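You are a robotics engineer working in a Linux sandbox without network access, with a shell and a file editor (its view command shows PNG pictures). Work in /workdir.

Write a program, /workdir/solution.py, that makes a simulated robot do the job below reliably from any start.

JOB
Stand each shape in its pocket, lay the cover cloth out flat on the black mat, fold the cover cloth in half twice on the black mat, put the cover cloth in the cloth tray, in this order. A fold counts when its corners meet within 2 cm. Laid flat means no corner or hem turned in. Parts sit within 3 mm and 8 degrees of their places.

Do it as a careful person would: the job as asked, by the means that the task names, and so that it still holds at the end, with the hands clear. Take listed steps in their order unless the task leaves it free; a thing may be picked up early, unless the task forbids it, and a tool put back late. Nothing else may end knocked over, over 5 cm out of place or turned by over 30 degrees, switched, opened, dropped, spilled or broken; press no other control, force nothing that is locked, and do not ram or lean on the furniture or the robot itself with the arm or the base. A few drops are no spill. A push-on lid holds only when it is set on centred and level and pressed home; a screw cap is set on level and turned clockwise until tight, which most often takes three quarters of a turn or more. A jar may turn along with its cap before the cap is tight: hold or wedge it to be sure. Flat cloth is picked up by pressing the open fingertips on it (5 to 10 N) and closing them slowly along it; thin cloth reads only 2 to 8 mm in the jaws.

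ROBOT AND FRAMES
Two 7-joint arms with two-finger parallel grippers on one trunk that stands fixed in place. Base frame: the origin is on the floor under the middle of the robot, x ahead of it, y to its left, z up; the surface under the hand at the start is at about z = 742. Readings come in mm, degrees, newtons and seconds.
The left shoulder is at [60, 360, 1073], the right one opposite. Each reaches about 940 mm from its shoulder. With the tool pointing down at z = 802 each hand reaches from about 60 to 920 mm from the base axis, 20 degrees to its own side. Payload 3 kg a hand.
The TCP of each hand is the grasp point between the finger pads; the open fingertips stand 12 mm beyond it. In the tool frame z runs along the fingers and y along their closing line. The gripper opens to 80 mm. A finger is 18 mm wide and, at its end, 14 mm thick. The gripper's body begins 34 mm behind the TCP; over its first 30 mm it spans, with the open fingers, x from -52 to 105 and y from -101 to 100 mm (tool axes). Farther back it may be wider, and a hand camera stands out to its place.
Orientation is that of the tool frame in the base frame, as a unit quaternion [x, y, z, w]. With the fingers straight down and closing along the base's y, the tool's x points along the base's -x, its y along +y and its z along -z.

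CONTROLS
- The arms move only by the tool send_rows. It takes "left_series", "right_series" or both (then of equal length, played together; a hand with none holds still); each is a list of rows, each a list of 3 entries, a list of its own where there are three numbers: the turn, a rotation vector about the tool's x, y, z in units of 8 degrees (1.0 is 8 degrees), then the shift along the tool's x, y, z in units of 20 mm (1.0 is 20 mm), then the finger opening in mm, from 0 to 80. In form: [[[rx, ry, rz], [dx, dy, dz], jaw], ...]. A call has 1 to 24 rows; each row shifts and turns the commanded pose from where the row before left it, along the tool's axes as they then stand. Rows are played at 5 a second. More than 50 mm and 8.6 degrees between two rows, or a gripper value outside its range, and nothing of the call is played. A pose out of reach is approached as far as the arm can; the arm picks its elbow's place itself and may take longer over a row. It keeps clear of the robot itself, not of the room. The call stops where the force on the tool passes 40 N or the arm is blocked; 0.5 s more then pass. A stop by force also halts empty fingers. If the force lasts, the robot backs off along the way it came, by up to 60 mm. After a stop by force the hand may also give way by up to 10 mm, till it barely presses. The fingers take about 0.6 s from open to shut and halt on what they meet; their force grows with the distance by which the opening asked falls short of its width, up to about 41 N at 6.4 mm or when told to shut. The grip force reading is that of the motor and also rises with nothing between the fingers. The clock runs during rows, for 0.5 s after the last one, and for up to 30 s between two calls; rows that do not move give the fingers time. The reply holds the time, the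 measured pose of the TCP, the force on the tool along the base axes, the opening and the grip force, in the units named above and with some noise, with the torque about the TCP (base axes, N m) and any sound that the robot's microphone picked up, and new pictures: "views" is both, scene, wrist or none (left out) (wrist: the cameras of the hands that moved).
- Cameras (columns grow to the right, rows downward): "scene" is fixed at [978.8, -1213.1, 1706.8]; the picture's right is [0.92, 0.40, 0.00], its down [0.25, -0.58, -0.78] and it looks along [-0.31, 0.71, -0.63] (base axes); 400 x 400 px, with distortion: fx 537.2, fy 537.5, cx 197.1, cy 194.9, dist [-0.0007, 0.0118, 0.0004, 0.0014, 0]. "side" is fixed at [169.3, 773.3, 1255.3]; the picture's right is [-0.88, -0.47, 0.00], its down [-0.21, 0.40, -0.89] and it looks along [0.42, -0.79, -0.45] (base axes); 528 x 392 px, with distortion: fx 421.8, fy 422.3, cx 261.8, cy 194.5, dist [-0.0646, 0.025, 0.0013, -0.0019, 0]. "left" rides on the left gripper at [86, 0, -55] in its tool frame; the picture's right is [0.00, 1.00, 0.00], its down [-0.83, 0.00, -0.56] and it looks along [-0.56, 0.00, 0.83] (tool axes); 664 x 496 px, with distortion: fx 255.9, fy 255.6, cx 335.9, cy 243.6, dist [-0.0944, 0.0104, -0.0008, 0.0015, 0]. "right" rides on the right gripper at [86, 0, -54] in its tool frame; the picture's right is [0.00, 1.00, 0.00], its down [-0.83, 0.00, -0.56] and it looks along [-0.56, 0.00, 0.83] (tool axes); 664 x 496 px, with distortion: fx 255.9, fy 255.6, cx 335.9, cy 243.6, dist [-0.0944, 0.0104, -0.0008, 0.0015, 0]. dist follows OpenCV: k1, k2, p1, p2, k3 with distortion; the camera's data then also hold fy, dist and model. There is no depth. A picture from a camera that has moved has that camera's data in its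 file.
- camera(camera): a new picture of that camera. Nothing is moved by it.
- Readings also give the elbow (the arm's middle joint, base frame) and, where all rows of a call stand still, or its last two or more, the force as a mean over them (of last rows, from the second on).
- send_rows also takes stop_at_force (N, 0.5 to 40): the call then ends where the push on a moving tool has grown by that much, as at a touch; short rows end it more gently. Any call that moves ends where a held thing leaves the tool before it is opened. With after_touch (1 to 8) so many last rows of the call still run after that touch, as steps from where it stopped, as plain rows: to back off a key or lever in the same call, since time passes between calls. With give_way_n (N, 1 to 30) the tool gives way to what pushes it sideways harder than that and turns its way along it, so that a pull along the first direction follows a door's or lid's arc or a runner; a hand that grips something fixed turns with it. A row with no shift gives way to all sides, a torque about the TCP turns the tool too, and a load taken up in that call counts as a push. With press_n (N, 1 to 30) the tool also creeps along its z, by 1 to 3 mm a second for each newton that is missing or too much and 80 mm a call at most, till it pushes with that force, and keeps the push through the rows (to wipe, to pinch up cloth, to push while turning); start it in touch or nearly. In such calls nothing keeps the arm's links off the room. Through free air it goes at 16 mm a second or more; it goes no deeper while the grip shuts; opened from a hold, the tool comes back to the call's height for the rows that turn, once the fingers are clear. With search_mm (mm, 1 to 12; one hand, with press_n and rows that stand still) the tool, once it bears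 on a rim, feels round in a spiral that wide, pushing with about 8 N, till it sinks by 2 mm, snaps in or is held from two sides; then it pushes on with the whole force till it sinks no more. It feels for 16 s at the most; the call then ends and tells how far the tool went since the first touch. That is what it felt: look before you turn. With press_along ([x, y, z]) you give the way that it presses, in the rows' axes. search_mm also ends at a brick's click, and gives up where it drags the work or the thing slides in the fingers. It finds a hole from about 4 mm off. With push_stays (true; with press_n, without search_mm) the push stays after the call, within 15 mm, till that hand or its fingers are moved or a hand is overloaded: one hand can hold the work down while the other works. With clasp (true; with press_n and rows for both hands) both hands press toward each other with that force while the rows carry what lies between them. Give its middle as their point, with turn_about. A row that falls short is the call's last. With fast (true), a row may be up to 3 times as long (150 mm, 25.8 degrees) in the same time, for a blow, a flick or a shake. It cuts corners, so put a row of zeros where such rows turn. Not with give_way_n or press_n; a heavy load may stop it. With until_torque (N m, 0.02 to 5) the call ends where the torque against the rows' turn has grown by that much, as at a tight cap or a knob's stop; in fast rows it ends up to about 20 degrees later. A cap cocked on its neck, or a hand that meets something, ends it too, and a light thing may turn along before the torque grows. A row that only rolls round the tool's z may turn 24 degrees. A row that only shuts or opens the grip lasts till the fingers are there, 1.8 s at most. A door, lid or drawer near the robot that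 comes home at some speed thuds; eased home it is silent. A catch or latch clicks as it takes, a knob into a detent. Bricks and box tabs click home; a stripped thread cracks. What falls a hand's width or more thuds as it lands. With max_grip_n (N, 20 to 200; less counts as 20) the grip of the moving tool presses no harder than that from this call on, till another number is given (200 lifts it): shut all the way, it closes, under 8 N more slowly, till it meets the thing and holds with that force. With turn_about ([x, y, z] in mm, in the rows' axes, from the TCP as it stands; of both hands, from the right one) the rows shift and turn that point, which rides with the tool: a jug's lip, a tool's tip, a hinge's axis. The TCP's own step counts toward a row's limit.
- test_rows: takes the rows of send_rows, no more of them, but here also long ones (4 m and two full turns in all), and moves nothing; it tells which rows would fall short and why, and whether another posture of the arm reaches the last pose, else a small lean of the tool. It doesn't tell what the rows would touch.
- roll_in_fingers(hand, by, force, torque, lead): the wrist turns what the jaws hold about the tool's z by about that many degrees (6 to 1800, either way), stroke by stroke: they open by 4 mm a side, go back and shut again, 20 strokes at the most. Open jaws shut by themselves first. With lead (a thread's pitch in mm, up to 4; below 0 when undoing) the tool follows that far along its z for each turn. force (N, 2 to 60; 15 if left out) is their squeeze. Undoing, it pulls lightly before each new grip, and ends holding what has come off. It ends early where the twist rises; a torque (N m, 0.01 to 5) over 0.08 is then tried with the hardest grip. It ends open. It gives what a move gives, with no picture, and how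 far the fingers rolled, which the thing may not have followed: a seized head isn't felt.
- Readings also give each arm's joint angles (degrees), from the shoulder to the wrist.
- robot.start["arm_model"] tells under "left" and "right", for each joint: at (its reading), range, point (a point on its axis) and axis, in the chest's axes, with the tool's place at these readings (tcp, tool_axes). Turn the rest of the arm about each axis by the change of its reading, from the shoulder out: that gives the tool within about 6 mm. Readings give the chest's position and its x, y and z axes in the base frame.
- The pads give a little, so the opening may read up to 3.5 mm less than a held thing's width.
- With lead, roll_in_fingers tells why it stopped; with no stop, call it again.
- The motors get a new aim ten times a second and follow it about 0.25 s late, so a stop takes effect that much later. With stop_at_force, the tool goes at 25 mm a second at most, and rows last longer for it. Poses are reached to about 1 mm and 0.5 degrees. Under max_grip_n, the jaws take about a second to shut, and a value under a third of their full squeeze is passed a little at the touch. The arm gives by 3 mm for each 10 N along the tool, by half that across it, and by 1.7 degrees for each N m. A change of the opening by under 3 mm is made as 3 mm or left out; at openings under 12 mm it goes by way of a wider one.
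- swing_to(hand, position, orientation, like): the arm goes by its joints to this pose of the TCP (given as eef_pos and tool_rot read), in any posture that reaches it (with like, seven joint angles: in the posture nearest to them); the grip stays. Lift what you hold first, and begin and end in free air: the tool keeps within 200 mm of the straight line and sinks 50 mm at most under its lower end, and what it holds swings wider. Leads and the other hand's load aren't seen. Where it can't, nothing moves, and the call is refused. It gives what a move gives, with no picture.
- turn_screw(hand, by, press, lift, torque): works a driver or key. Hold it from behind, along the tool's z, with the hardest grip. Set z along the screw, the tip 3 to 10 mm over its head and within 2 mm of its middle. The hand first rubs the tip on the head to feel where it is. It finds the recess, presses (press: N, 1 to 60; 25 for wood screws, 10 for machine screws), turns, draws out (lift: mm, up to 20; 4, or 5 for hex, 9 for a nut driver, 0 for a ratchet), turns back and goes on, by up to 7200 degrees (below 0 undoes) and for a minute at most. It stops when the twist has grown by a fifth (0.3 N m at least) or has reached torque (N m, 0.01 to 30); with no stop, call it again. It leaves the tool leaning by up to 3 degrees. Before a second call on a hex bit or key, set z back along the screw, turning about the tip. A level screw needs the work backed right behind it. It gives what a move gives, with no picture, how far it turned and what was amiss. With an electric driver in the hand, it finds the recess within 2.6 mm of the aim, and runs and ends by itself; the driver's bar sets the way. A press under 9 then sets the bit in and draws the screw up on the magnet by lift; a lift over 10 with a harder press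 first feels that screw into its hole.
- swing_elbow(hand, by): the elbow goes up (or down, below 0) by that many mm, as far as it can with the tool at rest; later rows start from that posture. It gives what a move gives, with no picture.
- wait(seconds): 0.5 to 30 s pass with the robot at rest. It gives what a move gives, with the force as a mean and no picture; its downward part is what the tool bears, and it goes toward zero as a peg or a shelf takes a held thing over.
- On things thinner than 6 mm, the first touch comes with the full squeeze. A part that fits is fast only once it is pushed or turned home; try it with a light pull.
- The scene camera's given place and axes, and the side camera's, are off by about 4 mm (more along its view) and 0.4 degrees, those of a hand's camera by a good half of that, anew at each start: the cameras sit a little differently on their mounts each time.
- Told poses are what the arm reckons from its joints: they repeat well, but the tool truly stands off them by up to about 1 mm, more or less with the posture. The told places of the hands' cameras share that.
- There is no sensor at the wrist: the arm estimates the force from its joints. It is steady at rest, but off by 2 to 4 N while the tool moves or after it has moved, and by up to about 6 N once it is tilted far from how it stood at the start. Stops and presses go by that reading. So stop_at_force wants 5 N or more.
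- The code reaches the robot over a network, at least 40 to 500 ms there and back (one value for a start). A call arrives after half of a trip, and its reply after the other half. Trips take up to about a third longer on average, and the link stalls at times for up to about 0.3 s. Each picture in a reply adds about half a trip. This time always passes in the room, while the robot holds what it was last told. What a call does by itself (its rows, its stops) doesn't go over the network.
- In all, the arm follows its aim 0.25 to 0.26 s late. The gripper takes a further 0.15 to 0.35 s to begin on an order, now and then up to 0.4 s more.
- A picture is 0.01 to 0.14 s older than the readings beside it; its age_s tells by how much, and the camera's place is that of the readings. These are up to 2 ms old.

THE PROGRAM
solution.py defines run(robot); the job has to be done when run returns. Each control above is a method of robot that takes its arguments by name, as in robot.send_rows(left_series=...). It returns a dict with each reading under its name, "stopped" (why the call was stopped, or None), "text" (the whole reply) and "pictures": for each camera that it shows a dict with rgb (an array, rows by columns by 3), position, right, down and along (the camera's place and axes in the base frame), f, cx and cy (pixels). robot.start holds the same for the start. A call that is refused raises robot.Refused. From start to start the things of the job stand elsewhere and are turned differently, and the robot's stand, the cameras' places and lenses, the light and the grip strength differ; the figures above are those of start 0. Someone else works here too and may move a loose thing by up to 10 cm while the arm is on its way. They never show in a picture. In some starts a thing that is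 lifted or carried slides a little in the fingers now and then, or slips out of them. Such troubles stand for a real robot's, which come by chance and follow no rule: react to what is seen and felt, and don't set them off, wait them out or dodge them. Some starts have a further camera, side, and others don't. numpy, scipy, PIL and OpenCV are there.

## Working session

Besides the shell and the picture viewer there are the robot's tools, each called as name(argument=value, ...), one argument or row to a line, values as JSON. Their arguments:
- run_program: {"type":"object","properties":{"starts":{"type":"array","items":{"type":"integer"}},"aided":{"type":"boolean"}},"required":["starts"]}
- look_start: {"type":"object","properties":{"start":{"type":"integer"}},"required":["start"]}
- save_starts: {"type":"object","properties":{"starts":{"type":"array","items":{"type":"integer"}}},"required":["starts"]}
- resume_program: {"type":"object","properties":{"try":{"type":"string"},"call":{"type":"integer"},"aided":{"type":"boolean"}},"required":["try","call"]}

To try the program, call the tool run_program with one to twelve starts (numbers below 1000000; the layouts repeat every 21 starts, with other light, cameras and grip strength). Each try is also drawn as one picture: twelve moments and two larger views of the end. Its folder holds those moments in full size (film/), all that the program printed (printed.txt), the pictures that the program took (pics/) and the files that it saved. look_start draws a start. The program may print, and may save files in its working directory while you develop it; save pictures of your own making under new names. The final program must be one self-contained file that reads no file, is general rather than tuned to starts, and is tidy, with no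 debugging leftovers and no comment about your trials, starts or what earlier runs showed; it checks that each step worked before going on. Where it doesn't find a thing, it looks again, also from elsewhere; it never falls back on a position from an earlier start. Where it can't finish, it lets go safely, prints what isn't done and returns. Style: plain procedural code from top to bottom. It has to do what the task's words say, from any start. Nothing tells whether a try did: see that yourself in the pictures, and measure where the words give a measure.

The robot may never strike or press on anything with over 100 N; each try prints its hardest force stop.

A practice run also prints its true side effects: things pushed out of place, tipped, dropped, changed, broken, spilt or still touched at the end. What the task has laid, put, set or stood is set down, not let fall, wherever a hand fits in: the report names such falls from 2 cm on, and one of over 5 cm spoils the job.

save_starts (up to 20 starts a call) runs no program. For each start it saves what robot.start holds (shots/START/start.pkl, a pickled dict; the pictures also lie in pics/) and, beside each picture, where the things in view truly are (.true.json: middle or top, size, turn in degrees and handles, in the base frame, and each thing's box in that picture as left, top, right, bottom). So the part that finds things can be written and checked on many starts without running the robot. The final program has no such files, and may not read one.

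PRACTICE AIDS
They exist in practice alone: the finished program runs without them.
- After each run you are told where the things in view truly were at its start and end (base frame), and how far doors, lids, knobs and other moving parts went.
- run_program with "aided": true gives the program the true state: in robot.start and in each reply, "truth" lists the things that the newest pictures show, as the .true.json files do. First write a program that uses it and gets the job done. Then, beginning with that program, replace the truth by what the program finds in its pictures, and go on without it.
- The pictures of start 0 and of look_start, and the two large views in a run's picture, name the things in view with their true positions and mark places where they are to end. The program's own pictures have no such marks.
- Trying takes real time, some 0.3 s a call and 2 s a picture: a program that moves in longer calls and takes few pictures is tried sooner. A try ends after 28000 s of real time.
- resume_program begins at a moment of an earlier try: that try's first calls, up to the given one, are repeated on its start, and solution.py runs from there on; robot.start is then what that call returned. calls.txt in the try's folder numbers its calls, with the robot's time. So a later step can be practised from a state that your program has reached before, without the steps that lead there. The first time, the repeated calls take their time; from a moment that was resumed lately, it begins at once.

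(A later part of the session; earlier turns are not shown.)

```bash
cd /workdir && cat src/z_main.py dev/m_flat.py dev/m_x.py dev/build.sh dev/rs.sh dev/cl.sh dev/lg.sh dev/v1.py dev/v2.py dev/ed.py; ls runs | tail -20
```

```text
def run(robot):
    note(robot.start)
    study_mat(robot)
    stand_shapes(robot)


def shape_now(robot, tag):
    c, stray = fit_corners(view_cloth(robot))
    log('FLAT?', tag, c, side_lengths(c), stray)
    return c
def tray_view(robot):
    travel(robot, 'right', pose(PLACES['tray'][:2] + [0, 60], 880, -60, jaw=80)); look(robot, 'right'); log('INTRAY', true_cloth())
def run(robot):
    note(robot.start)
    try:
        study_mat(robot)
        t = next(t for t in robot.start['truth'] if t['name'] == 'shape board')
        PLACES['board'] = np.array([*t['centre'][:2], t['yaw']])
        locate_tray(robot)
        DEV['rounds'] = 5
        DEV.update(dict(inset=24, w=40, feed=20) if abs(PLACES['mat'][0] - 630) < 20 else dict(inset=33, w=50, feed=0))
        lay_flat(robot)
        fold_once(robot, shape_now(robot, 0))
        fold_again(robot, shape_now(robot, 1))
        carry_to_tray(robot, shape_now(robot, 2))
        tray_view(robot)
    except Exception:
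        log('TROUBLE', traceback.format_exc().replace('\n', ' | ')[-200:])
    log('END')
def near_spots(c, side, depth):
    u = unit(c[2] - c[1]); n = np.array([-u[1], u[0]])
    return c[1] + side * u + depth * n, c[2] - side * u + depth * n
def run(robot):
    resume(robot)
    for inset, w in ((21, 44), (18, 36)):
        pinch_pair(robot, near_spots(shape_now(robot, 0), inset, inset), w, (45, -45))
        look(robot, 'right')
        gap = stretch(robot, (40, -40))
        swing_down(robot, cloth_home() - 165 * AHEAD, -AHEAD, -90, gap, 354, 384, (40, -40))
        look(robot, 'right'); log('DOWN', true_cloth())
        hold_still(robot, HANDS, [50])
        at = {h: where(h) for h in HANDS}; d = {h: toward(-45 * SIDE[h]) for h in HANDS}
        go(robot, {h: shifted(at[h], z=800) for h in HANDS})
        look(robot, 'right'); log('DOWN', true_cloth())
        go(robot, {h: [shifted(at[h], 80 * d[h], z=800, jaw=0), shifted(at[h], 80 * d[h], z=770), shifted(at[h], 65 * d[h], z=761), shifted(at[h], -45 * d[h], z=761), shifted(at[h], -50 * d[h], z=800)] for h in HANDS}, step=15)
        look(robot, 'right')
    c = shape_now(robot, 0)
#!/bin/bash
# build.sh [main file] ; with "final" strips the development lines
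cd /workdir
if [ "$1" = final ]; then cat src/[a-y]_*.py src/z_main.py | grep -v '#D$' > solution.py
else cat src/[a-y]_*.py ${1:-src/z_main.py} > solution.py; fi
python3 -m py_compile solution.py && wc -l solution.py
#!/bin/bash
# rs.sh RUN CALL mainfile : builds with the state of that run's last look up to CALL
cd /workdir
python3 - "$1" "$2" > /tmp/state.py <<'PY'
import sys,glob,pickle,numpy as np
fs=[f for f in sorted(glob.glob(f'runs/{sys.argv[1]}/look*.pkl')) if int(f.split('look')[1][:-4])<=int(sys.argv[2])]
_,_,_,_,m,pl=pickle.load(open(fs[-1],'rb'))
print("\n\ndef resume(robot):\n    from numpy import array\n    note(robot.start)\n    MOUNT.update(%s)\n    PLACES.update(%s)"%(repr(m).replace('\n',''),repr(pl).replace('\n','')))
print("    for h in HANDS:\n        if opening(h) < 12: ASKED_JAW[h] = 0")
print("def shape_now(robot, tag):\n    c, stray = fit_corners(view_cloth(robot)); log('FLAT?', tag, c, side_lengths(c), stray); return c")
PY
cat /tmp/state.py $3 > /tmp/main.py; dev/build.sh /tmp/main.py
#!/bin/bash
for r in /workdir/runs/$1*; do echo == $(basename $r); /workdir/dev/lg.sh $(basename $r) "${2:-VIEW|FLAT|PINCHED|STRETCHED|TROUBLE|INTRAY}" 400 | sed -E 's/^ *[0-9.]+ [0-9]+ //; s/(PINCHED \[[^]]*\]).*/\1/; s/(FLAT\? [0-9]? ?)\[\[.*\]\] /\1/; s/, /,/g; s/\],\[/ /g; s/^#[0-9]+ (FLAT|PINCHED|STRETCHED)/\1/; s/PINCHED/P/; s/STRETCHED/gap/' | cut -c1-200 | tr '\n' ' ' | sed -E 's/ (#[0-9]+ (VIEW|INTRAY))/\n\1/g' | head -${3:-14}; echo; done
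#!/bin/bash
# lg.sh run regex [width]
grep -E "$2" /workdir/runs/$1/log.txt | if [ -z "$MV" ]; then grep -v -E " (mv|jaw) [lr] "; else cat; fi | sed "s/array//g; s/'//g; s/np.float64//g; s/\(\.[0-9][0-9]\)[0-9]*/\1/g; s/\.0\b//g; s/  */ /g; s/, side: None//; s/the commanded pose.*//" | cut -c1-${3:-170}
# v1.py RUNPREFIX [cell]: top views at each VIEW line
exec(open('/workdir/dev/off.py').read())
import re
cell=float(sys.argv[2]) if len(sys.argv)>2 else 1.6
def top(pics,m,cell=1.6,half=270,z=746):
    g=floor_grid(m-half,m+half,cell,z); num=0; den=0
    for p in pics:
        w=(sample(p,p['free'],g)>0.99)*(1/np.linalg.norm(g-p['position'],axis=2)*300)**40
        c=sample(p,p['colour'],g); cm=colour_mask(p,CLOTH_COLOUR)
        num=num+w[...,None]*c*(170/np.median(p['colour'][...,2][cm]) if cm.any() else 1); den=den+w
    return np.clip(num/(den[...,None]+1e-30),0,255).astype(np.uint8)[:,:,::-1].copy()
if __name__=='__main__' and len(sys.argv)>1:
  rows=[]
  for r in sorted(sum([glob.glob('/workdir/runs/'+a+'*') for a in sys.argv[1].split(',')],[])):
    lines=open(r+'/log.txt').read().split('\n'); ims=[]
    looks=sorted(int(f.split('look')[1][:-4]) for f in glob.glob(r+'/look*.pkl'))
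    for i,l in enumerate(lines):
        if ' VIEW ' not in l: continue
        n=int(l.split('#')[1].split()[0])
        pics=[saved(r+'/look%03d.pkl'%k) for k in looks if n-5<k<=n]
        m=PLACES['mat']; im=top(pics,m,cell)
        px=lambda q:tuple(int(v) for v in ((np.array(q[:2])-(m-270))/cell)[::-1])
        try:
            for q in cloth_outline(pics,745,m)[::3]: cv2.circle(im,px(q),0,(0,255,255))
        except Trouble: pass
        for k in truth('cover cloth').get('own_corners',[]): cv2.circle(im,px(k),4,(0,0,255) if k[2]<752 else (0,255,0),1)
        for l2 in lines[i+1:i+4]:
            if 'CHOSE' in l2:
                for a in re.findall(r'\[\s*(-?[\d.]+)\s*,?\s+(-?[\d.]+)\s*\]',l2): cv2.drawMarker(im,px(np.array(a,float)),(255,255,255),0,8)
        im=im[::-1,::-1].copy(); cv2.putText(im,r.split('/')[-1]+' #%d'%n,(5,14),0,0.45,(0,0,255),1); ims.append(im)
    rows.append(ims)
  W=min(max(map(len,rows)),int(sys.argv[3]) if len(sys.argv)>3 else 6); allim=[]
  for ims in rows: allim+=ims+[ims[0]*0]*(-len(ims)%W) if ims else []
  mont(allim,W,'m1.png')
# v2.py RUN : close looks (z<900) cropped + top views
import sys; A=sys.argv[1:]; sys.argv=sys.argv[:1]
exec(open('/workdir/dev/v1.py').read())
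ims=[]
for r in sorted(sum([glob.glob('/workdir/runs/'+a+'*') for a in A[0].split(',')],[])):
    views=[int(l.split('#')[1].split()[0]) for l in open(r+'/log.txt') if ' VIEW ' in l]
    looks=sorted(int(f.split('look')[1][:-4]) for f in glob.glob(r+'/look*.pkl'))
    for n in looks:
        if len(A)>2 and not eval(A[2]): continue
        p=saved(r+'/look%03d.pkl'%n)
        if n in views:
            im=top([saved(r+'/look%03d.pkl'%k) for k in looks if n-5<k<=n],PLACES['mat'],1.6,240)[::-1,::-1]
        elif p['tool'][2]<960: im=cv2.resize(bgr(p,1.5)[20:420,132:532],(300,300),interpolation=cv2.INTER_AREA)
        else: continue
        im=im[:300,:300].copy(); cv2.putText(im,r.split('/')[-1]+' #%d'%n,(5,14),0,0.45,(0,0,255),1); ims.append(im)
mont(ims,int(A[1]) if len(A)>1 else 5,'m1.png')
import re
def sub(f,a,b,n=1):
    f='/workdir/'+f; s=open(f).read(); assert s.count(a)>=1,('missing',a[:60]); assert n==0 or s.count(a)==n,(s.count(a),a[:60]); open(f,'w').write(s.replace(a,b))
def fn(f,name,new):
    f='/workdir/'+f; s=open(f).read(); m=re.search(r'^def '+name+r'\(.*?(?=^\S|\Z)',s[0:],re.S|re.M)
    i=m.start(); j=re.search(r'\n(?=\n*(\S|\Z))',s[i:]).start()+i
    new=new.strip('\n')
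    open(f,'w').write(s[:i]+new+s[j:] if new else s[:i]+s[j:].lstrip('\n'))
029_start5
030_start5
031_start0
031_start1
031_start10
031_start16
032_start26
032_start31
033_start5
034_start12
034_start2
034_start3
034_start8
035_start12
036_start12
036_start2
036_start3
036_start8
037_start12
038_start12
```

```bash
cd /workdir && cat src/b_shapes.py
```

```text
# ---------------------------------------------------------------- finding the board and the shapes

BOARD = rectangle(124, 62)
BOARD_TOP = 760.0
POCKET_FLOOR = 746.0
POCKET_PLAY = 2.0
UPRIGHT_REACH = 782.0       # from the shoulder, with the fingers straight down
CIRCLE = toward(np.arange(0, 360, 15))
CENTRED = set()             # the shapes that were seen from close by to stand in the middle of their pockets

# Outlines lie as they do in the board. A colour is a hue, its range and the least saturation.
# A shape looks the same after a turn by its period. Grips are the headings along which fingers may close,
# and sides are those that face down when it has fallen over.
SHAPES = {
    "square": dict(outline=rectangle(14, 14), height=45, colour=(8, 8, 0.55),
                   pocket=(-93, 31), period=90, grips=(0,), sides=(0,)),
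    "thick cylinder": dict(outline=20 * CIRCLE, height=36, colour=(225, 18, 0.55),
                           pocket=(-31, 31), period=15, grips=(0,), sides=(0,)),
    "hexagon": dict(outline=19 * CIRCLE[::4], height=42, colour=(47, 10, 0.66),
                    pocket=(31, 31), period=60, grips=(90,), sides=(90,)),
    "triangle": dict(outline=22 * CIRCLE[6::8], height=40, colour=(114, 28, 0.55),
                     pocket=(93, 31), period=120, grips=(90,), sides=(270,)),
    "thin cylinder": dict(outline=12 * CIRCLE, height=50, colour=(25, 8, 0.68),
                          pocket=(-93, -31), period=15, grips=(0,), sides=(0,)),
    "slab": dict(outline=rectangle(9, 22), height=36, colour=(299, 25, 0.5),
                 pocket=(-31, -31), period=180, grips=(0, 90), sides=(0, 90)),
    "diamond": dict(outline=CIRCLE[::6] * [14, 23], height=40, colour=(342, 18, 0.36),
                    pocket=(31, -31), period=180, grips=(31.3, -31.3), sides=(31.3,)),
    "oval": dict(outline=CIRCLE * [13.5, 22], height=38, colour=(181, 18, 0.55),
                 pocket=(93, -31), period=180, grips=(0,), sides=(0,)),
}


def pocket_place(name, board):
    return np.append(placed(SHAPES[name]["pocket"], board), board[2])


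def is_round(name):
    return SHAPES[name]["period"] < 30


def board_edges():
    """Points on the rims of the board and its pockets, with normals that point to the lighter side."""
    points, normals = along_sides(BOARD, 8)
    for shape in SHAPES.values():
        rim, out = along_sides(shape["outline"], 6)
        points = np.vstack([points, rim + POCKET_PLAY * out + shape["pocket"]])
        normals = np.vstack([normals, out])
    return points, normals


def shape_pixels(picture, names=SHAPES):
    coloured = np.any([colour_mask(picture, SHAPES[name]["colour"]) for name in names], 0)
    return cv2.morphologyEx(coloured.astype(np.uint8), cv2.MORPH_OPEN, disc(2))


def fit_board(picture, board):
    """Draws a guess of the board's place onto the edges in view. Also gives the share of them that fit.

    The board may be propped up by the mat; how much higher it seems is noted in the picture.
    """
    points, normals = board_edges()
    on_rim = (abs(points) >= BOARD[0]).any(1)
    plain = picture["free"] * (1 - shape_pixels(picture))
    yellowness = 20 + picture["colour"] @ [0.5, 0.5, -0.8]
    guess = np.append(board, 0.0)
    for search in (8, 5, 3, 2):
        ways, arms = placed(normals, (0, 0, guess[2])), placed(points, (0, 0, guess[2]))
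        slants = ((arms + guess[:2] - picture["position"][:2]) * ways).sum(1) / (picture["position"][2] - BOARD_TOP)
        wall_shows = (slants < 0) == on_rim
        offsets = np.arange(-search - 2, search + 2.1, 0.5)
        probes = at_height(placed(points[:, None] + normals[:, None] * offsets[:, None], guess), BOARD_TOP + guess[3])
        probes[on_rim & wall_shows, :, 2] += TABLE_Z - BOARD_TOP
        shade = np.where(on_rim[:, None], sample(picture, yellowness, probes), sample(picture, picture["grey"], probes))
        shade = cv2.GaussianBlur(shade, (5, 1), 1.0)
        step = shade[:, 6:-2] - shade[:, 2:-6]
        found, strength = peak_offsets(np.where(on_rim[:, None], abs(step), step), offsets[4:-4])
        in_view = sample(picture, plain, probes).min(1) > 0.5
        good = in_view & (strength > 0.07 * shade.mean(1) + 1) & (abs(found) < search - 0.3)
        levers = np.column_stack([ways, np.radians(arms[:, 0] * ways[:, 1] - arms[:, 1] * ways[:, 0]), slants])
        change = np.zeros(4)
        for _ in range(5):
            weights = good * np.where(wall_shows, 0.5, 1) / np.hypot(1, (found - levers @ change) / (search / 5))
            weighted = levers.T * (weights / (1 + slants ** 2)) ** 2
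            change = np.linalg.solve(weighted @ levers + 0.2 * np.eye(4), weighted @ found - [0, 0, 0, 0.2 * guess[3]])
        guess += change
    picture["board rise"] = guess[3]
    DEV['dz'] = guess[3]  #D
    return guess[:3], float((good & (abs(found - levers @ change) < 1.2)).sum() / (in_view.sum() + 15))


def locate_board(picture):
    """Searches a picture for eight pockets, each either dark or filled by its own shape."""
    cell = 3.0
    grid = floor_grid((250, -150), (1120, 650), cell, BOARD_TOP)
    grey = cv2.medianBlur(sample(picture, np.where(picture["free"], picture["grey"], 255), grid), 3)
    grey[grey == 0] = 255
    covered = cv2.dilate(sample(picture, shape_pixels(picture), grid), disc(1)) > 0.5
    filled = cv2.morphologyEx(grey * ~covered, cv2.MORPH_CLOSE, disc(9))
    dark = (grey < 0.75 * filled) & (filled < 0.55 * np.percentile(picture["grey"], 85)) & ~covered
    signs = []
    for shape in SHAPES.values():
        top = at_height(grid[..., :2], POCKET_FLOOR + shape["height"] - 8)
        sign = np.maximum(dark, 1.5 * sample(picture, colour_mask(picture, shape["colour"]), top))
        signs.append(cv2.GaussianBlur(sign, (0, 0), 2.5) - cv2.GaussianBlur(sign, (0, 0), 9))
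    guesses = []
    for yaw in range(0, 360, 4):
        score = 0
        for name, sign in zip(SHAPES, signs):
            row, column = pocket_place(name, (0, 0, yaw))[:2] / cell
            score = score + cv2.warpAffine(sign, np.array([[1, 0, -column], [0, 1, -row]]), sign.shape[::-1])
        guesses.append((score.max(), *grid[np.unravel_index(score.argmax(), score.shape)][:2], yaw))
    best = max(guesses)
    flipped = max(guess for guess in guesses if abs(wrap(guess[3] - best[3])) > 160)
    fits = [(fit_board(picture, guess[1:]), guess[0]) for guess in (best, flipped)]
    return max(fits, key=lambda fit: fit[0][1] + fit[1] / 8)[0]


def body(name, side=None):
    """A shape's corners above the middle of its foot, standing or else lying on the side that faces that heading."""
    shape = SHAPES[name]
    corners = np.vstack([at_height(shape["outline"], 0), at_height(shape["outline"], shape["height"])])
    if side is None:
        return corners
    down, across = corners[:, :2] @ toward(side), corners[:, :2] @ toward(side + 90)
    return np.column_stack([corners[:, 2] - shape["height"] / 2, across, down.max() - down])


def sharpest_edge(picture, ring):
    """Moves each point of a ring of pixels in or out to where the colour changes fastest."""
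    normals, offsets = side_normals(ring), np.arange(-3.5, 3.6, 0.5)
    probes = (ring[:, None] + normals[:, None] * offsets[:, None]).astype(np.float32)
    colours = cv2.remap(picture["colour"], probes[..., 0], probes[..., 1], cv2.INTER_LINEAR)
    colours -= 0.75 * colours.mean(2, keepdims=True)
    change = np.linalg.norm(colours[:, 2:] - colours[:, :-2], axis=2)
    return ring + normals * peak_offsets(change, offsets[1:-1])[0][:, None]


def blobs(picture, name):
    """Patches of a shape's colour: the rays to points round each, and whether nothing hides its edge there."""
    mask = cv2.morphologyEx(colour_mask(picture, SHAPES[name]["colour"]).astype(np.uint8), cv2.MORPH_OPEN, disc(1))
    hidden = cv2.dilate(shape_pixels(picture, SHAPES.keys() - {name}), disc(4)) | (picture["free"] == 0)
    found = []
    for contour in cv2.findContours(mask, cv2.RETR_EXTERNAL, cv2.CHAIN_APPROX_NONE)[0]:
        if cv2.contourArea(contour) > 120:
            pixels = ring_points(hull(contour[:, 0]), 48)
            columns, rows = np.round(pixels).astype(int).T
            rays = pixel_rays(picture, sharpest_edge(picture, pixels))
            found.append(dict(middle=rays.mean(0), rays=rays, sure=hidden[rows, columns] == 0))
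    return found


def outline_misfit(picture, blob, corners):
    """By how many mm the outline of these corners passes the patch, at each point round it."""
    outline = hull(to_rays(picture, corners))
    normals = side_normals(outline)
    misfit = ((outline * normals).sum(1) - blob["rays"] @ normals.T).min(1)
    misfit *= depth_at(picture, blob["middle"], corners[:, 2].mean())
    return np.where(blob["sure"] | (misfit < 0), misfit, 0.05 * misfit)


def resting_misfit(place, picture, blob, corners, rim):
    """The misfit of a body at a place; below a pocket's rim it shows only through the opening."""
    corners = np.column_stack([placed(corners[:, :2], place), corners[:, 2]])
    misfit = outline_misfit(picture, blob, corners)
    if rim is None:
        return misfit
    return np.minimum(misfit, outline_misfit(picture, blob, np.vstack([corners[corners[:, 2] > BOARD_TOP], rim])))


def fit_resting(picture, blob, name, foot, side, yaws, rim=None):
    """The reading of a patch as a shape that rests in the given way."""
    corners = body(name, side) + [0, 0, foot]
    middle = onto_plane(picture, blob["middle"], (corners[:, 2].max() + (foot if rim is None else BOARD_TOP)) / 2)
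    args = (picture, blob, corners, rim)
    guesses = sorted(([*middle, yaw] for yaw in yaws), key=lambda place: norm(resting_misfit(place, *args)))
    best = min((least_squares(resting_misfit, guess, args=args, loss="soft_l1", max_nfev=15) for guess in guesses[:2]),
               key=lambda fit: fit.cost)
    misfit = np.sqrt(2 * best.cost / max(blob["sure"].sum(), 1)) + 2 * (1 - blob["sure"].mean()) ** 2
    return dict(place=best.x, misfit=float(misfit), foot=foot, side=side, seated=rim is not None)


def pocket_rim(name):
    outline = SHAPES[name]["outline"]
    after = side_normals(outline)
    before = np.roll(after, 1, 0)
    return outline + POCKET_PLAY * (before + after) / (1 + (before * after).sum(1, keepdims=True))


def read_blob(picture, blob, name):
    """The likeliest reading of a patch: the shape in its pocket, standing elsewhere or, failing those, lying."""
    shape, pocket = SHAPES[name], pocket_place(name, PLACES["board"])
    middle = onto_plane(picture, blob["middle"], BOARD_TOP + 5)
    readings = []
    if norm(middle - pocket[:2]) < 30:
        rise = float(np.clip(picture.get("board rise", 0), -2, 3))
        rim = at_height(placed(pocket_rim(name), pocket), BOARD_TOP + rise)
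        seated = fit_resting(picture, blob, name, POCKET_FLOOR + rise, None, [pocket[2]], rim)
        if norm((seated["place"] - pocket)[:2]) < 6:
            readings.append((seated["misfit"] - 0.6, seated))
    feet = [MAT_Z if abs(middle - PLACES["mat"]).max() < MAT_HALF else TABLE_Z]
    if gap_between(placed(BOARD, PLACES["board"]), middle + CIRCLE) < 0:
        feet.append(BOARD_TOP)
    for side, foot in itertools.product((None, *shape["sides"]), feet):
        doubt = 0 if side is None else 0.3
        if not any(score < 0.3 + doubt for score, _ in readings):
            reading = fit_resting(picture, blob, name, foot, side, range(0, shape["period"] if side is None else 360, 15))
            readings.append((reading["misfit"] + doubt, reading))
    return min(readings, key=lambda pair: pair[0])[1]


def find_shape(picture, name):
    """Where a shape is and how it rests, with the misfit of that reading; None if it isn't seen."""
    readings = []
    for blob in blobs(picture, name):
        x, y = onto_plane(picture, blob["middle"], BOARD_TOP)
        size = np.ptp(blob["rays"] @ CIRCLE.T, axis=0).max() * depth_at(picture, blob["middle"], BOARD_TOP)
        if 20 < size < 110 and 200 < x < 1100 and -350 < y < 680:
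            readings.append(read_blob(picture, blob, name))
    return min((reading for reading in readings if reading["misfit"] < 2.5), key=lambda r: r["misfit"], default=None)


def true_shape(name):  #D
    t = next((t for t in READINGS.get('truth') or [] if name[:6] in t['name']), {})  #D
    if t and name == 'triangle': t = dict(t, centre=(np.append(-5.5 * toward(t['yaw'] + 90), 0) + t['centre']).round(1).tolist())  #D
    return [t.get(k) for k in ('centre', 'yaw', 'tilt', 'foot_top_z')]  #D
def true_miss(name):  #D
    t, s = truth('shape board'), true_shape(name)  #D
    if not t or not s[0]: return None  #D
    m = np.array([*s[0][:2], s[1]]) - pocket_place(name, np.array([*t['centre'][:2], t['yaw']]))  #D
    return np.array([*m[:2], wrap(m[2], SHAPES[name]['period']), s[2], s[3][0]])  #D
def survey(robot):
    """Finds the board and the shapes, looking from further places as long as one is missing or in doubt."""
    stand_aside(robot, "right")
    edge = PLACES["mat"][1] + MAT_HALF
    views = [PLACES.get("board", np.array([720, edge + 170]))[:2] - [20, 0]]
    views += [(x, edge + y) for x, y in ((520, 180), (390, 230), (620, 370), (560, 0), (790, 230), (370, 0))]
    pictures, boards = [], []
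    for view in views:
        travel(robot, "left", within_reach("left", pose(view, 970, jaw=80)))
        pictures.append(look(robot, "left"))
        boards.append(locate_board(pictures[-1]))
        board, share = max(boards, key=lambda fit: fit[1])
        log('BOARD', boards[-1], truth('shape board').get('centre'), truth('shape board').get('yaw'))  #D
        if share < 0.52:
            continue
        board_seen(board)
        for name in SHAPES:
            readings = filter(None, (find_shape(picture, name) for picture in pictures))
            PLACES[name] = min(readings, key=lambda reading: reading["misfit"], default=None)
        if all(PLACES[name] and PLACES[name]["misfit"] < 1 + 0.6 * PLACES[name]["seated"] for name in SHAPES):
            break
    if share < 0.52:
        raise Trouble("the board is not to be seen")
    for name in SHAPES: log('SHAPE', name, PLACES[name], true_shape(name))  #D
    things = [PLACES.get("table", mat_outline()), placed(BOARD, board)] + [footprint(name) for name in loose_shapes()]
    PLACES["table"] = hull(np.vstack(things))


def board_seen(board):
    """Notes the board's place. If it has shifted without being dragged, it now belongs where it was put."""
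    home = PLACES.setdefault("board home", board)
    before = PLACES.get("board", board)
    if norm((board - before)[:2]) > (45 if PLACES.pop("board unsure", False) else 20):
        PLACES["board home"] = home + board - before
        log('BOARD JUMP', before, board)  #D
    PLACES["board"] = board


def track_board(picture):
    board, share = fit_board(picture, PLACES["board"])
    log('BOARD', board, '%.2f' % share, truth('shape board').get('centre'), truth('shape board').get('yaw'))  #D
    if share < 0.45:
        raise Trouble("the board is not where it was seen")
< truncated lines 277-338 >
...ed far, a tilt or an arm folded tight."""
    twist = abs(target[3] - easy_yaw("left", target))
    spare = spare_reach("left", shifted(target, z=CARRY_Z))
    if twist > 145 or not 5 < spare < 507:
        return -np.inf
    obstacles = obstacles_for(name)
    if gap_between(obstacles[0], target[:2] + CIRCLE) < 0:
        del obstacles[0]
    parts = [rectangle(10, 8) + [0, side * (width / 2 + 8)] for side in (-1, 1)]
    if target[4:6] @ toward(target[3]) > 5:
        parts.append(rectangle(45, 60) - [75, 0])
    room = min([gap_between(placed(part, target[[0, 1, 3]]), outline) for part in parts for outline in obstacles] + [12])
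    return room - twist / 60 - norm(target[4:6]) / 4 - max(0, spare - 482) / 2


def grip_merit(name, place, grip):
    return hand_merit(name, grip_pose(name, place, TABLE_Z, grip), grip_span(name, grip[0])[0])


def like_grips(name, grip):
    """The grips that hold the shape just as the given one does."""
    return [(grip[0] + turn, *grip[1:]) for turn in range(0, 360, SHAPES[name]["period"])]


def plan_transfer(name, goal=None):
    """The merit of the best way to move a standing shape, with its grips at the start and at the goal."""
    plans = []
    for like in itertools.product(SHAPES[name]["grips"], (90, -90), (0, 25)):
        first, take = max((grip_merit(name, PLACES[name]["place"], grip), grip) for grip in like_grips(name, like))
        second, leave = first, None
        if goal is not None and like[2] == 0:
            second, leave = max((grip_merit(name, goal, grip), grip) for grip in like_grips(name, like))
        elif like[2] and spare_reach("left", pose(PLACES[name]["place"], CARRY_Z)) < 482:
            continue
        plans.append((min(first, second + 3) + 0.2 * (first + second), take, leave))
    return max(plans, key=lambda plan: plan[0])


def holds_shape(name, grip):
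    return -5 < opening("left") - grip_span(name, grip[0])[0] < 3


def look_closely(robot, name, target):
    """Reads a shape's place anew from above the given pose. Tells whether it still rests as it was thought to."""
    before = PLACES[name]
    travel(robot, "left", shifted(target, z=CARRY_Z, jaw=target[6]))
    shape = find_shape(look(robot, "left"), name)
    log('CLOSE', name, shape, true_shape(name))  #D
    if not shape:
        raise Trouble(f"the {name} is not where it was seen")
    period = SHAPES[name]["period"] if shape["side"] is None else 180
    shape["place"][2] = before["place"][2] + wrap(shape["place"][2] - before["place"][2], period)
    PLACES[name] = shape
    return norm(shape["place"] - before["place"]) < 15 and all(shape[key] == before[key] for key in ("side", "seated"))


def close_at(robot, target):
    go(robot, {"left": shifted(target, z=815, jaw=target[6])})
    go(robot, {"left": target}, step=10, stop_at_force=12)
    hold_still(robot, ["left"], [0])
    if opening("left") < 12:
        raise Trouble("the fingers closed on nothing")


def let_go(robot):
    hold_still(robot, ["left"], [min(opening("left") + 8, 80)] * 2)
    go(robot, {"left": shifted(where("left"), z=CARRY_Z)})


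def set_down(robot, name, target):
    """Lowers the held shape till it meets the table, lets go, and sees how it rests there."""
    travel(robot, "left", shifted(target, z=CARRY_Z))
    go(robot, {"left": shifted(target, up=28)}, step=25)
    move(robot, {"left": shifted(target, up=-10)}, step=5, stop_at_force=8)
    let_go(robot)
    look_closely(robot, name, pose(target, CARRY_Z, target[3]))


def seat_shape(robot, name, grip):
    """Carries the held shape to its pocket and lowers it to the pocket's floor, feeling for the way in if need be."""
    travel(robot, "left", shifted(grip_pose(name, pocket_place(name, PLACES["board"]), POCKET_FLOOR, grip), z=CARRY_Z))
    if not holds_shape(name, grip):
        raise Trouble(f"the {name} is not rightly in the fingers")
    target = grip_pose(name, pocket_place(name, track_board(look(robot, "left"))), POCKET_FLOOR, grip)
    over_rim = shifted(target, up=BOARD_TOP - POCKET_FLOOR + 16)
    go(robot, {"left": [shifted(target, z=CARRY_Z - 5), over_rim]})
    move(robot, {"left": [shifted(over_rim, up=-4), shifted(target, up=-4)]}, step=5, stop_at_force=7)
    log('SEAT', name, (where('left') - target)[:6], true_shape(name))  #D
    if where("left")[2] > target[2] + 3:
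        hold_still(robot, ["left"], [0] * 3, press_n=8, search_mm=4)
        log('SEARCHED', name, (where('left') - target)[:6])  #D
    if where("left")[2] > target[2] + 9:
        raise Trouble(f"the {name} does not go into its pocket")


def centre_shape(robot, name, grip):
    """Checks from above that a shape stands in its pocket, and sets it right if it stands askew there."""
    for _ in range(2):
        picture = look(robot, "left")
        pocket = pocket_place(name, track_board(picture))
        shape = find_shape(picture, name)
        if not (shape and shape["seated"]):
            raise Trouble(f"the {name} is not seen in its pocket")
        PLACES[name] = shape
        miss = shape["place"] - pocket
        miss[2] = 0 if is_round(name) else wrap(miss[2], SHAPES[name]["period"])
        log('CENTRE', name, miss, '%.2f' % shape['misfit'], 'true', true_miss(name))  #D
        if norm(miss[:2]) < 1.8 and abs(miss[2]) < 4.5:
            break
        close_at(robot, grip_pose(name, pocket + miss, POCKET_FLOOR, grip))
        target = grip_pose(name, pocket, POCKET_FLOOR, grip)
        move(robot, {"left": [shifted(where("left"), up=2), shifted(target, up=2), target]}, stop_at_force=10)
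        let_go(robot)
    CENTRED.add(name)


def transfer_shape(robot, name, keep_out=()):
    """Moves a standing shape into its pocket; or aside, if it stands in the given areas or too near the shoulder."""
    merit, take, leave = plan_transfer(name, None if keep_out else pocket_place(name, PLACES["board"]))
    log('TRANSFER', name, merit, take, leave)  #D
    if merit == -np.inf:
        raise Trouble(f"the {name} is out of reach")
    jaw = grip_span(name, take[0])[0] + float(np.clip(grip_merit(name, PLACES[name]["place"], take) + 3, 8, 14))
    if not look_closely(robot, name, grip_pose(name, PLACES[name]["place"], TABLE_Z, take, jaw)):
        return
    CENTRED.discard(name)
    start = grip_pose(name, PLACES[name]["place"], PLACES[name]["foot"], take)
    close_at(robot, start)
    if leave:
        try:
            seat_shape(robot, name, leave)
            let_go(robot)
            centre_shape(robot, name, leave)
            return
        except Trouble:
            if ASKED_JAW["left"] > 0 or opening("left") < 12:
                raise
    spot = free_spot(name, keep_out=keep_out)
    yaw = np.clip(start[3], easy_yaw("left", spot) - 110, easy_yaw("left", spot) + 110)
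    set_down(robot, name, tilted_pose(spot, TABLE_Z + SHAPES[name]["height"] - GRIP_DEPTH, yaw, take[2]))
    if leave:
        raise Trouble(f"the {name} had to be put down again")


def fallen_grip(name, turn, tilt):
    """A grip on a fallen shape: across the end that is to be its top if the camera is down, else in the middle."""
    shape = PLACES[name]
    length, width, height = np.ptp(body(name, shape["side"]), axis=0)
    yaw = shape["place"][2] + turn
    spot = shape["place"][:2] - toward(yaw) * (length / 2 - GRIP_DEPTH) * (tilt < 0)
    return tilted_pose(spot, shape["foot"] + max(height / 2, 17 + abs(tilt) / 10), yaw, tilt, (length if turn % 180 else width) + 14)


def raise_shape(robot, name, keep_out=()):
    """Tips a fallen shape upright. Without room for that, or if it is only in the way, it is laid down elsewhere."""
    options = [(turn, tilt) for turn in (0, 90, 180, 270) for tilt in (0, 25)] + ([] if keep_out else [(0, -20), (180, -20)])
    grips = [fallen_grip(name, *option) for option in options]
    merits = [hand_merit(name, grip, grip[6] - 14) + 12 * (tilt < 0) for grip, (_, tilt) in zip(grips, options)]
    turn, tilt = options[int(np.argmax(merits))]
    log('RAISE', name, turn, tilt, np.array(merits))  #D
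    if max(merits) == -np.inf:
        raise Trouble(f"the {name} is out of reach")
    if not look_closely(robot, name, fallen_grip(name, turn, tilt)):
        return
    start = fallen_grip(name, turn, tilt)
    close_at(robot, start)
    spot = free_spot(name, 40 if keep_out else 110, keep_out)
    if tilt < 0:
        set_down(robot, name, tilted_pose(spot, TABLE_Z + SHAPES[name]["height"] - GRIP_DEPTH, -70, 57))
    else:
        set_down(robot, name, tilted_pose(spot, start[2] - PLACES[name]["foot"] + TABLE_Z, -(turn % 180), tilt))


def pocket_distance(name, board):
    return norm(pocket_place(name, board)[:2] - shoulder("left")[:2])


def seated_grip(name, boards):
    """The merit of the best grip on a shape in its pocket, for all these places of the board, and that grip."""
    likes = itertools.product(SHAPES[name]["grips"], (90, -90), [0])
    return max((min(grip_merit(name, pocket_place(name, board), grip) for board in boards), grip)
               for like in likes for grip in like_grips(name, like))


def hover_over_pocket(robot, name, grip):
    target = grip_pose(name, pocket_place(name, PLACES["board"]), POCKET_FLOOR, grip)
    travel(robot, "left", shifted(target, z=CARRY_Z, jaw=grip_span(name, grip[0])[0] + 9))


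def drag_board(robot, goal):
    """Slides the board to a place, holding it by a shape that already stands in it."""
    board = PLACES["board"]
    goal = np.append(goal[:2], board[2] + wrap(goal[2] - board[2]))
    way = heading(goal - board)
    handles = []
    for name in seated_shapes():
        ahead, aside = placed(pocket_place(name, board)[:2] - board[:2], (0, 0, -way))
        merit, grip = seated_grip(name, (board, (board + goal) / 2, goal))
        slack = 30 - ahead / 5 if is_round(name) else 5 * (name in ("oval", "hexagon"))
        handles.append((merit - abs(aside) / 15 - slack, name, grip))
    merit, name, grip = max(handles, default=(-np.inf, None, None))
    log('DRAG', board, goal, merit, name, grip)  #D
    if merit == -np.inf:
        raise Trouble("the board cannot be got hold of")
    hover_over_pocket(robot, name, grip)
    start = grip_pose(name, pocket_place(name, track_board(look(robot, "left"))), POCKET_FLOOR, grip)
    close_at(robot, shifted(start, z=BOARD_TOP + 21))
    CENTRED.discard(name)
    end = grip_pose(name, pocket_place(name, goal), POCKET_FLOOR, grip)
    move(robot, {"left": shifted(end, z=where("left")[2])}, step=8, stop_at_force=20)
    PLACES["board"] = goal + (where("left") - end)[[0, 1, 3]]
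    let_go(robot)
    board, share = locate_board(look(robot, "left"))
    log('BOARD dragged', board, share, truth('shape board').get('centre'), truth('shape board').get('yaw'))  #D
    if share < 0.45 or norm((board - PLACES["board"])[:2]) > 40:
        PLACES["board unsure"] = True
        raise Trouble("the board is not where it was dragged")
    PLACES["board"] = board
    centre_shape(robot, name, grip)


def mat_overlap(outline):
    return max(0.0, 8 - gap_between(outline, mat_outline()))


def bring_board_nearer(robot, names):
    """One step toward having these shapes' pockets within reach: clears the board's way, or drags it."""
    board = PLACES["board"]
    plans = []
    for shift in itertools.product(range(-260, 1, 10), range(-60, 51, 10), (-15, 0, 15)):
        goal = board + shift
        if max(pocket_distance(name, goal) for name in names) < UPRIGHT_REACH - 15:
            swept = hull(np.vstack([placed(BOARD, board), placed(BOARD, goal)]))
            in_way = [name for name in loose_shapes() if gap_between(footprint(name), swept) < 14]
            cost = norm(shift) + abs(shift[2]) + 30 * len(in_way)
            plans.append((cost + 10 * (mat_overlap(swept) + mat_overlap(placed(BOARD, goal))), shift, in_way, swept))
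    if not plans:
        raise Trouble("the board is out of reach")
    _, shift, in_way, swept = min(plans, key=lambda plan: plan[0])
    standing = [name for name in in_way if PLACES[name]["side"] is None]
    if standing:
        transfer_shape(robot, max(standing, key=lambda name: plan_transfer(name)[0]), [swept])
    elif in_way:
        raise_shape(robot, in_way[0], [swept])
    else:
        drag_board(robot, board + shift)


def settle_board(robot):
    """Leaves the board close to where it belongs, and as far off the mat as that allows."""
    home = PLACES["board home"]
    shifts = itertools.product(range(-36, 37, 6), range(-36, 37, 6), range(-18, 19, 6))
    goal = min((home + shift for shift in shifts if norm(shift[:2]) <= 37),
               key=lambda place: mat_overlap(placed(BOARD, place)) + norm(place - home) / 8)
    for leeway in (12, 15, 20, np.inf):
        board = PLACES["board"]
        if (norm((board - home)[:2]) < 44 and abs(wrap(board[2] - home[2])) < 24
                and mat_overlap(placed(BOARD, board)) < mat_overlap(placed(BOARD, goal)) + leeway):
            return
        drag_board(robot, goal)
    raise Trouble("the board is not back in its place")


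def next_shape_step(robot):
    """Does the most pressing thing for the shapes in sight. Tells whether there was anything to do."""
    board = PLACES["board"]
    fallen = [name for name in loose_shapes() if PLACES[name]["side"] is not None]
    on_board = [name for name in fallen if gap_between(footprint(name), placed(BOARD, board)) < 0]
    waiting = [name for name in SHAPES if PLACES[name] and name not in fallen + list(CENTRED & set(seated_shapes()))]
    near = [name for name in waiting if pocket_distance(name, board) < UPRIGHT_REACH]
    unchecked = [name for name in near if PLACES[name]["seated"]]
    if on_board:
        raise_shape(robot, on_board[0], [placed(BOARD, board)])
    elif unchecked:
        _, grip = seated_grip(unchecked[0], [board])
        hover_over_pocket(robot, unchecked[0], grip)
        centre_shape(robot, unchecked[0], grip)
    elif near:
        merits = [plan_transfer(name, pocket_place(name, board))[0] - SHAPES[name]["height"] / 4 for name in near]
        transfer_shape(robot, near[int(np.argmax(merits))])
    elif fallen:
        raise_shape(robot, fallen[0])
    elif waiting:
        bring_board_nearer(robot, waiting)
    return bool(fallen or waiting)


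def stand_shapes(robot):
    """Goes on until a fresh survey shows every shape in its pocket."""
    for _ in range(16):
        try:
            survey(robot)
            if len(CENTRED & set(seated_shapes())) == len(SHAPES):
                settle_board(robot)
                return
            for _ in range(20):
                if not next_shape_step(robot):
                    break
        except Trouble as trouble:
            print("Looking again:", trouble)
            log('TROUBLE', trouble)  #D
            if ASKED_JAW.get("left") == 0 and opening("left") > 12:
                move(robot, {"left": shifted(where("left"), z=TABLE_Z)}, step=10, stop_at_force=8)
                let_go(robot)
    raise Trouble("not all shapes are in their pockets with the board in its place")
```

```bash
cd /workdir && MV=1 dev/lg.sh 034_start3 "#(6[4-9]|7[0-9]|8[0-9]|9[0-2]) " 150 | grep -v -E " (mv|jaw) r " | head -40; sed -n 277,338p src/b_shapes.py
```

```text
 129.7 397 #66 mv l [629, 90, 1010, -105, 0, 0, 80] err [ 0. -0.3 0.9 -0.2 -0.2 0. ] F [-1.1, -0.7, 0.9] w 80 0.1 q [6, 19, 21, 104, -8, 59, -75] 
 129.7 401 #68 VIEW ([[433, 154, 741], [711, 66, 743], [745, -207, 762], [424, -194, 743]], 0.8, 767)
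 129.7 401 #68 FLAT? [[ 765.9 76.2] [ 435.6 182.8] [ 419.6 -196.9] [ 761.7 -210. ]] [347.1 380. 342.3 286.2] 32.49
 129.7 401 #68 CHOSE 30.87 [([461.3, 138. ]), ([ 451.8, -181.9])]
 132.9 403 #69 mv l [461, 138, 880, -92, 0, 0, 40] err [ 0.1 -0.2 -0.8 0.1 0.5 -0.2] F [0.6, -0.7, -1.3] w 40 0.1 q [7, 5, 21, 146, -4, 29, -59] 
 134.1 405 #70 mv l [461, 138, 809, -92, 0, 0, 40] err [-0.2 0.1 0.4 -0.1 -0.2 0. ] F [-1.2, -0.9, 0.5] w 40 0 q [10, 17, 17, 144, -14, 20, -53] 
 135.7 410 #71 mv l [461, 138, 759, -92, 0, 0, 40] err [-0.5 -0.3 -0.4 0.1 -0.2 0. ] F [-0.7, -1.3, -0.2] w 40 0.1 q [14, 26, 11, 142, -20, 14, -48] 
 137.6 425 #72 jaw l [40, 40, 40, 40, 40, 40] [461.7, 137.5, 755.3] F [0.3, -0.6, 5.2] w 40 0.2 
 145.1 473 #73 mv l [462, 138, 755, -92, 0, 0, 14] err [ 0.1 0.1 0. -0.3 0.3 -0. ] F [-0.8, 0.3, 7.5] w 12.5 1 q [15, 27, 10, 142, -21, 13, -48] 
 146.9 487 #74 jaw l [0] [462.1, 137.7, 755.3] F [-1.2, 0.1, 7.6] w 1.8 44.3 
 146.9 487 #74 PINCHED [1.8, 1.8] ([[449, 154, 742], [706, 65, 743], [729, -210, 760], [440, -194, 742]], 0.77, 766)
 148.7 500 #75 mv l [462, 138, 880, -92, 0, 0, 0] err [-0.7 0.6 -4.1 -0.4 -0.3 0.2] F [0.9, -1.5, -2] w 1.8 44.1 q [6, 6, 22, 145, -5, 29, -59] 
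 151.3 510 #76 mv l [579, 90, 1130, -90, 0, 0, 0] err [-1.4 1.3 1.6 0.1 0.1 -0.2] F [-0.1, -0.9, -0.6] w 1.8 43.6 q [6, 4, 22, 104, -2, 71, -61] 
 153 515 #77 stopped: stopped in row 2 (right hand): the force on the tool changed by as much as was asked; 
 153 515 #77 mv l [579, 195, 1130, -90, 0, 0, 0] err [ -1.3 -92. 0.7 0.1 0.2 -0.3] F [-0.9, -3.9, -1] w 1.8 44.2 q [5, 3, 22, 106, -1, 71, -63] stoppe
 153 515 #77 STRETCHED 337.80
 154.1 518 #78 mv l [579, 99, 1130, -90, 0, 0, 0] err [0.8 1.3 0.7 0.2 0.3 0.2] F [-0.2, -0.3, -0.5] w 1.8 43.6 q [5, 4, 22, 105, -2, 71, -62] 
 155.3 522 #79 mv l [597, 99, 1118, -90, 8, -3, 0] err [-0.4 -0.1 0.3 0.2 -0.5 -0.1] F [-0.8, -1, -0.8] w 1.8 44 q [5, 2, 22, 111, -2, 58, -63] 
 157.6 527 #80 SWING [793.4 -69.7] [419.4 -69.7] [419.4 -69.7] 337.80
 161.5 540 #81 mv l [419, 99, 766, -90, 0, 0, 0] err [ 1.3 0.6 -1.1 -0.4 0.2 -0. ] F [-1, -1.5, -0.4] w 1.8 43.8 q [19, 24, 12, 145, -24, 13, -37] 
 163.2 545 #82 jaw l [32] [421.2, 99.7, 765] F [-0.9, -1.1, -0.9] w 32 0 
 164.5 548 #83 mv l [385, 100, 772, -90, 0, 0, 32] err [ 0.3 -0.4 -0.4 0.1 0.2 -0.1] F [-0.2, -1.1, -1.6] w 32 0.1 q [21, 20, 12, 150, -24, 11, -34] 
 166 551 #84 mv l [386, 99, 880, -90, 0, 0, 32] err [ 0. 0.5 -0.1 0. 0. 0. ] F [-1.1, -0.2, -1] w 32 0 q [10, -1, 28, 153, 0, 27, -52] 
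 168.5 553 #85 mv l [469, 80, 1010, -55, 0, 0, 80] err [-0.7 -0.4 -0.1 0.1 0. 0. ] F [-0.8, -1.1, -0.3] w 80 0 q [7, -5, 27, 134, 3, 51, -23] 
 172.4 558 #88 mv l [629, 90, 1010, -105, 0, 0, 80] err [0.2 0.2 0.4 0. 0.1 0.1] F [-0.1, -0.5, -0.3] w 80 0 q [3, 19, 24, 105, -9, 58, -74] 
 172.4 561 #90 VIEW ([[412, 111, 743], [747, 114, 743], [743, -255, 749], [389, -239, 743]], 0.9, 769)
 172.4 562 #90 FLAT? [[ 745.4 114.8] [ 409.1 124.3] [ 401.5 -250.2] [ 744.1 -255.6]] [336.5 374.6 342.7 370.4] 12.47
 172.4 562 #90 CHOSE 17.89 [([732.1, 85.4]), ([422. , 94.6])]
 178 566 #91 mv l [732, 85, 880, -182, 0, 0, 40] err [-0.9 -0.2 0.2 -0. 0.1 -0. ] F [-1, -1.1, -1.7] w 40 0.1 q [0, 48, 30, 81, -26, 58, -146] 
 179.3 567 #92 mv l [732, 85, 809, -182, 0, 0, 40] err [-0.8 -0.6 -0.4 -0. -0.2 0.1] F [-1.6, -0.9, 0.1] w 40 0 q [2, 55, 28, 80, -29, 52, -145] 
    PLACES["board"] = board
    return board


def footprint(name):
    shape = PLACES[name]
    place = pocket_place(name, PLACES["board"]) if shape["seated"] else shape["place"]
    return placed(hull(body(name, shape["side"])[:, :2]), place)


def seated_shapes():
    return [name for name in SHAPES if PLACES.get(name) and PLACES[name]["seated"]]


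def loose_shapes():
    return [name for name in SHAPES if PLACES.get(name) and not PLACES[name]["seated"]]


def obstacles_for(name):
    return [placed(BOARD, PLACES["board"])] + [footprint(other) for other in SHAPES if other != name and PLACES[other]]


def free_spot(name, room=40, keep_out=()):
    """A place beside the mat with room round it, close to the shape and amid things seen to stand on the table."""
    obstacles, table = obstacles_for(name) + list(keep_out), PLACES["table"].astype(np.float32)
    merits = []
    for spot in floor_grid((300, PLACES["mat"][1] + MAT_HALF + 30), (800, 560), 15.0, 0)[..., :2].reshape(-1, 2):
        if cv2.pointPolygonTest(table, tuple(spot), True) > 10 and 350 < norm(spot - shoulder("left")[:2]) < 680:
            gap = min(gap_between(spot + 24 * CIRCLE[::3], outline) for outline in obstacles)
            merits.append((min(gap, room) - norm(spot - PLACES[name]["place"][:2]) / 25, *spot))
    if not merits:
        raise Trouble(f"there is no room to put the {name} down")
    return np.array(max(merits)[1:])


# ---------------------------------------------------------------- handling the shapes

GRIP_DEPTH = 5.0            # of the grasp point under a shape's top
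CARRY_Z = 850.0


def grip_span(name, closing):
    """A shape's width along a heading of its own, and the middle of that width."""
    extent = SHAPES[name]["outline"] @ toward(closing)
    return np.ptp(extent), toward(closing) * (extent.max() + extent.min()) / 2


def tilted_pose(spot, z, yaw, tilt, jaw=np.nan):
    """A pose of the left hand, tilted about its closing line; a tilt above zero lifts the camera."""
    middle = easy_yaw("left", spot)
    return pose(spot, z, middle + wrap(yaw - middle), -tilt * toward(yaw), jaw)


def grip_pose(name, place, foot, grip, jaw=np.nan):
    """A grip is a closing heading on the shape, the side (90 or -90) that the camera faces, and a tilt."""
    closing, facing, tilt = grip
    spot = placed(grip_span(name, closing)[1], place)
    return tilted_pose(spot, foot + SHAPES[name]["height"] - GRIP_DEPTH, place[2] + closing + facing, tilt, jaw)


def hand_merit(name, target, width):
    """Mostly the room that the fingers have, less for a wrist turned far, a tilt or an arm folded tight."""
```

```bash
cd /workdir && python3 dev/v2.py 035 5 && cat runs/035_start12/solution.py 2>/dev/null | tail -22; ls runs/035_start12 | head -40
```

```text
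            log('TROUBLE', trouble)  #D
            put_cloth_down(robot)
    raise Trouble("the cloth does not lie flat")


def resume(robot, mat):
    note(robot.start)
    PLACES['mat'] = np.array(mat, float); PLACES['board'] = np.array([750, 500, 0.])
def near_spots(outline, side, depth):
    c, _ = fit_corners(outline); u = unit(c[2] - c[1]); n = np.array([-u[1], u[0]])
    return c[1] + side * u + depth * n, c[2] - side * u + depth * n
def run(robot):
    resume(robot, (630, -70))
    for back, z in ((8, 766), (0, 772), (15, 772)):
        o = view_cloth(robot); lies_flat(o)
        pinch_pair(robot, *near_spots(o, 13, 26), 40)
        gap = stretch(robot)
        globals()['LAY_Z'] = z; DEV['back'] = back
        swing_down(robot, cloth_home() - 168 * AHEAD, -AHEAD, -90, gap, 354, 384)
        robot.camera(camera='right'); DEV['n'] += 1
        unpinch(robot, -AHEAD)
    lies_flat(view_cloth(robot))
calls.txt
film
film.png
log.txt
look002.pkl
look003.pkl
look005.pkl
look006.pkl
look025.pkl
look026.pkl
look028.pkl
look029.pkl
look048.pkl
look049.pkl
look051.pkl
look052.pkl
look071.pkl
look072.pkl
look074.pkl
look075.pkl
pics
printed.txt
solution.py
```

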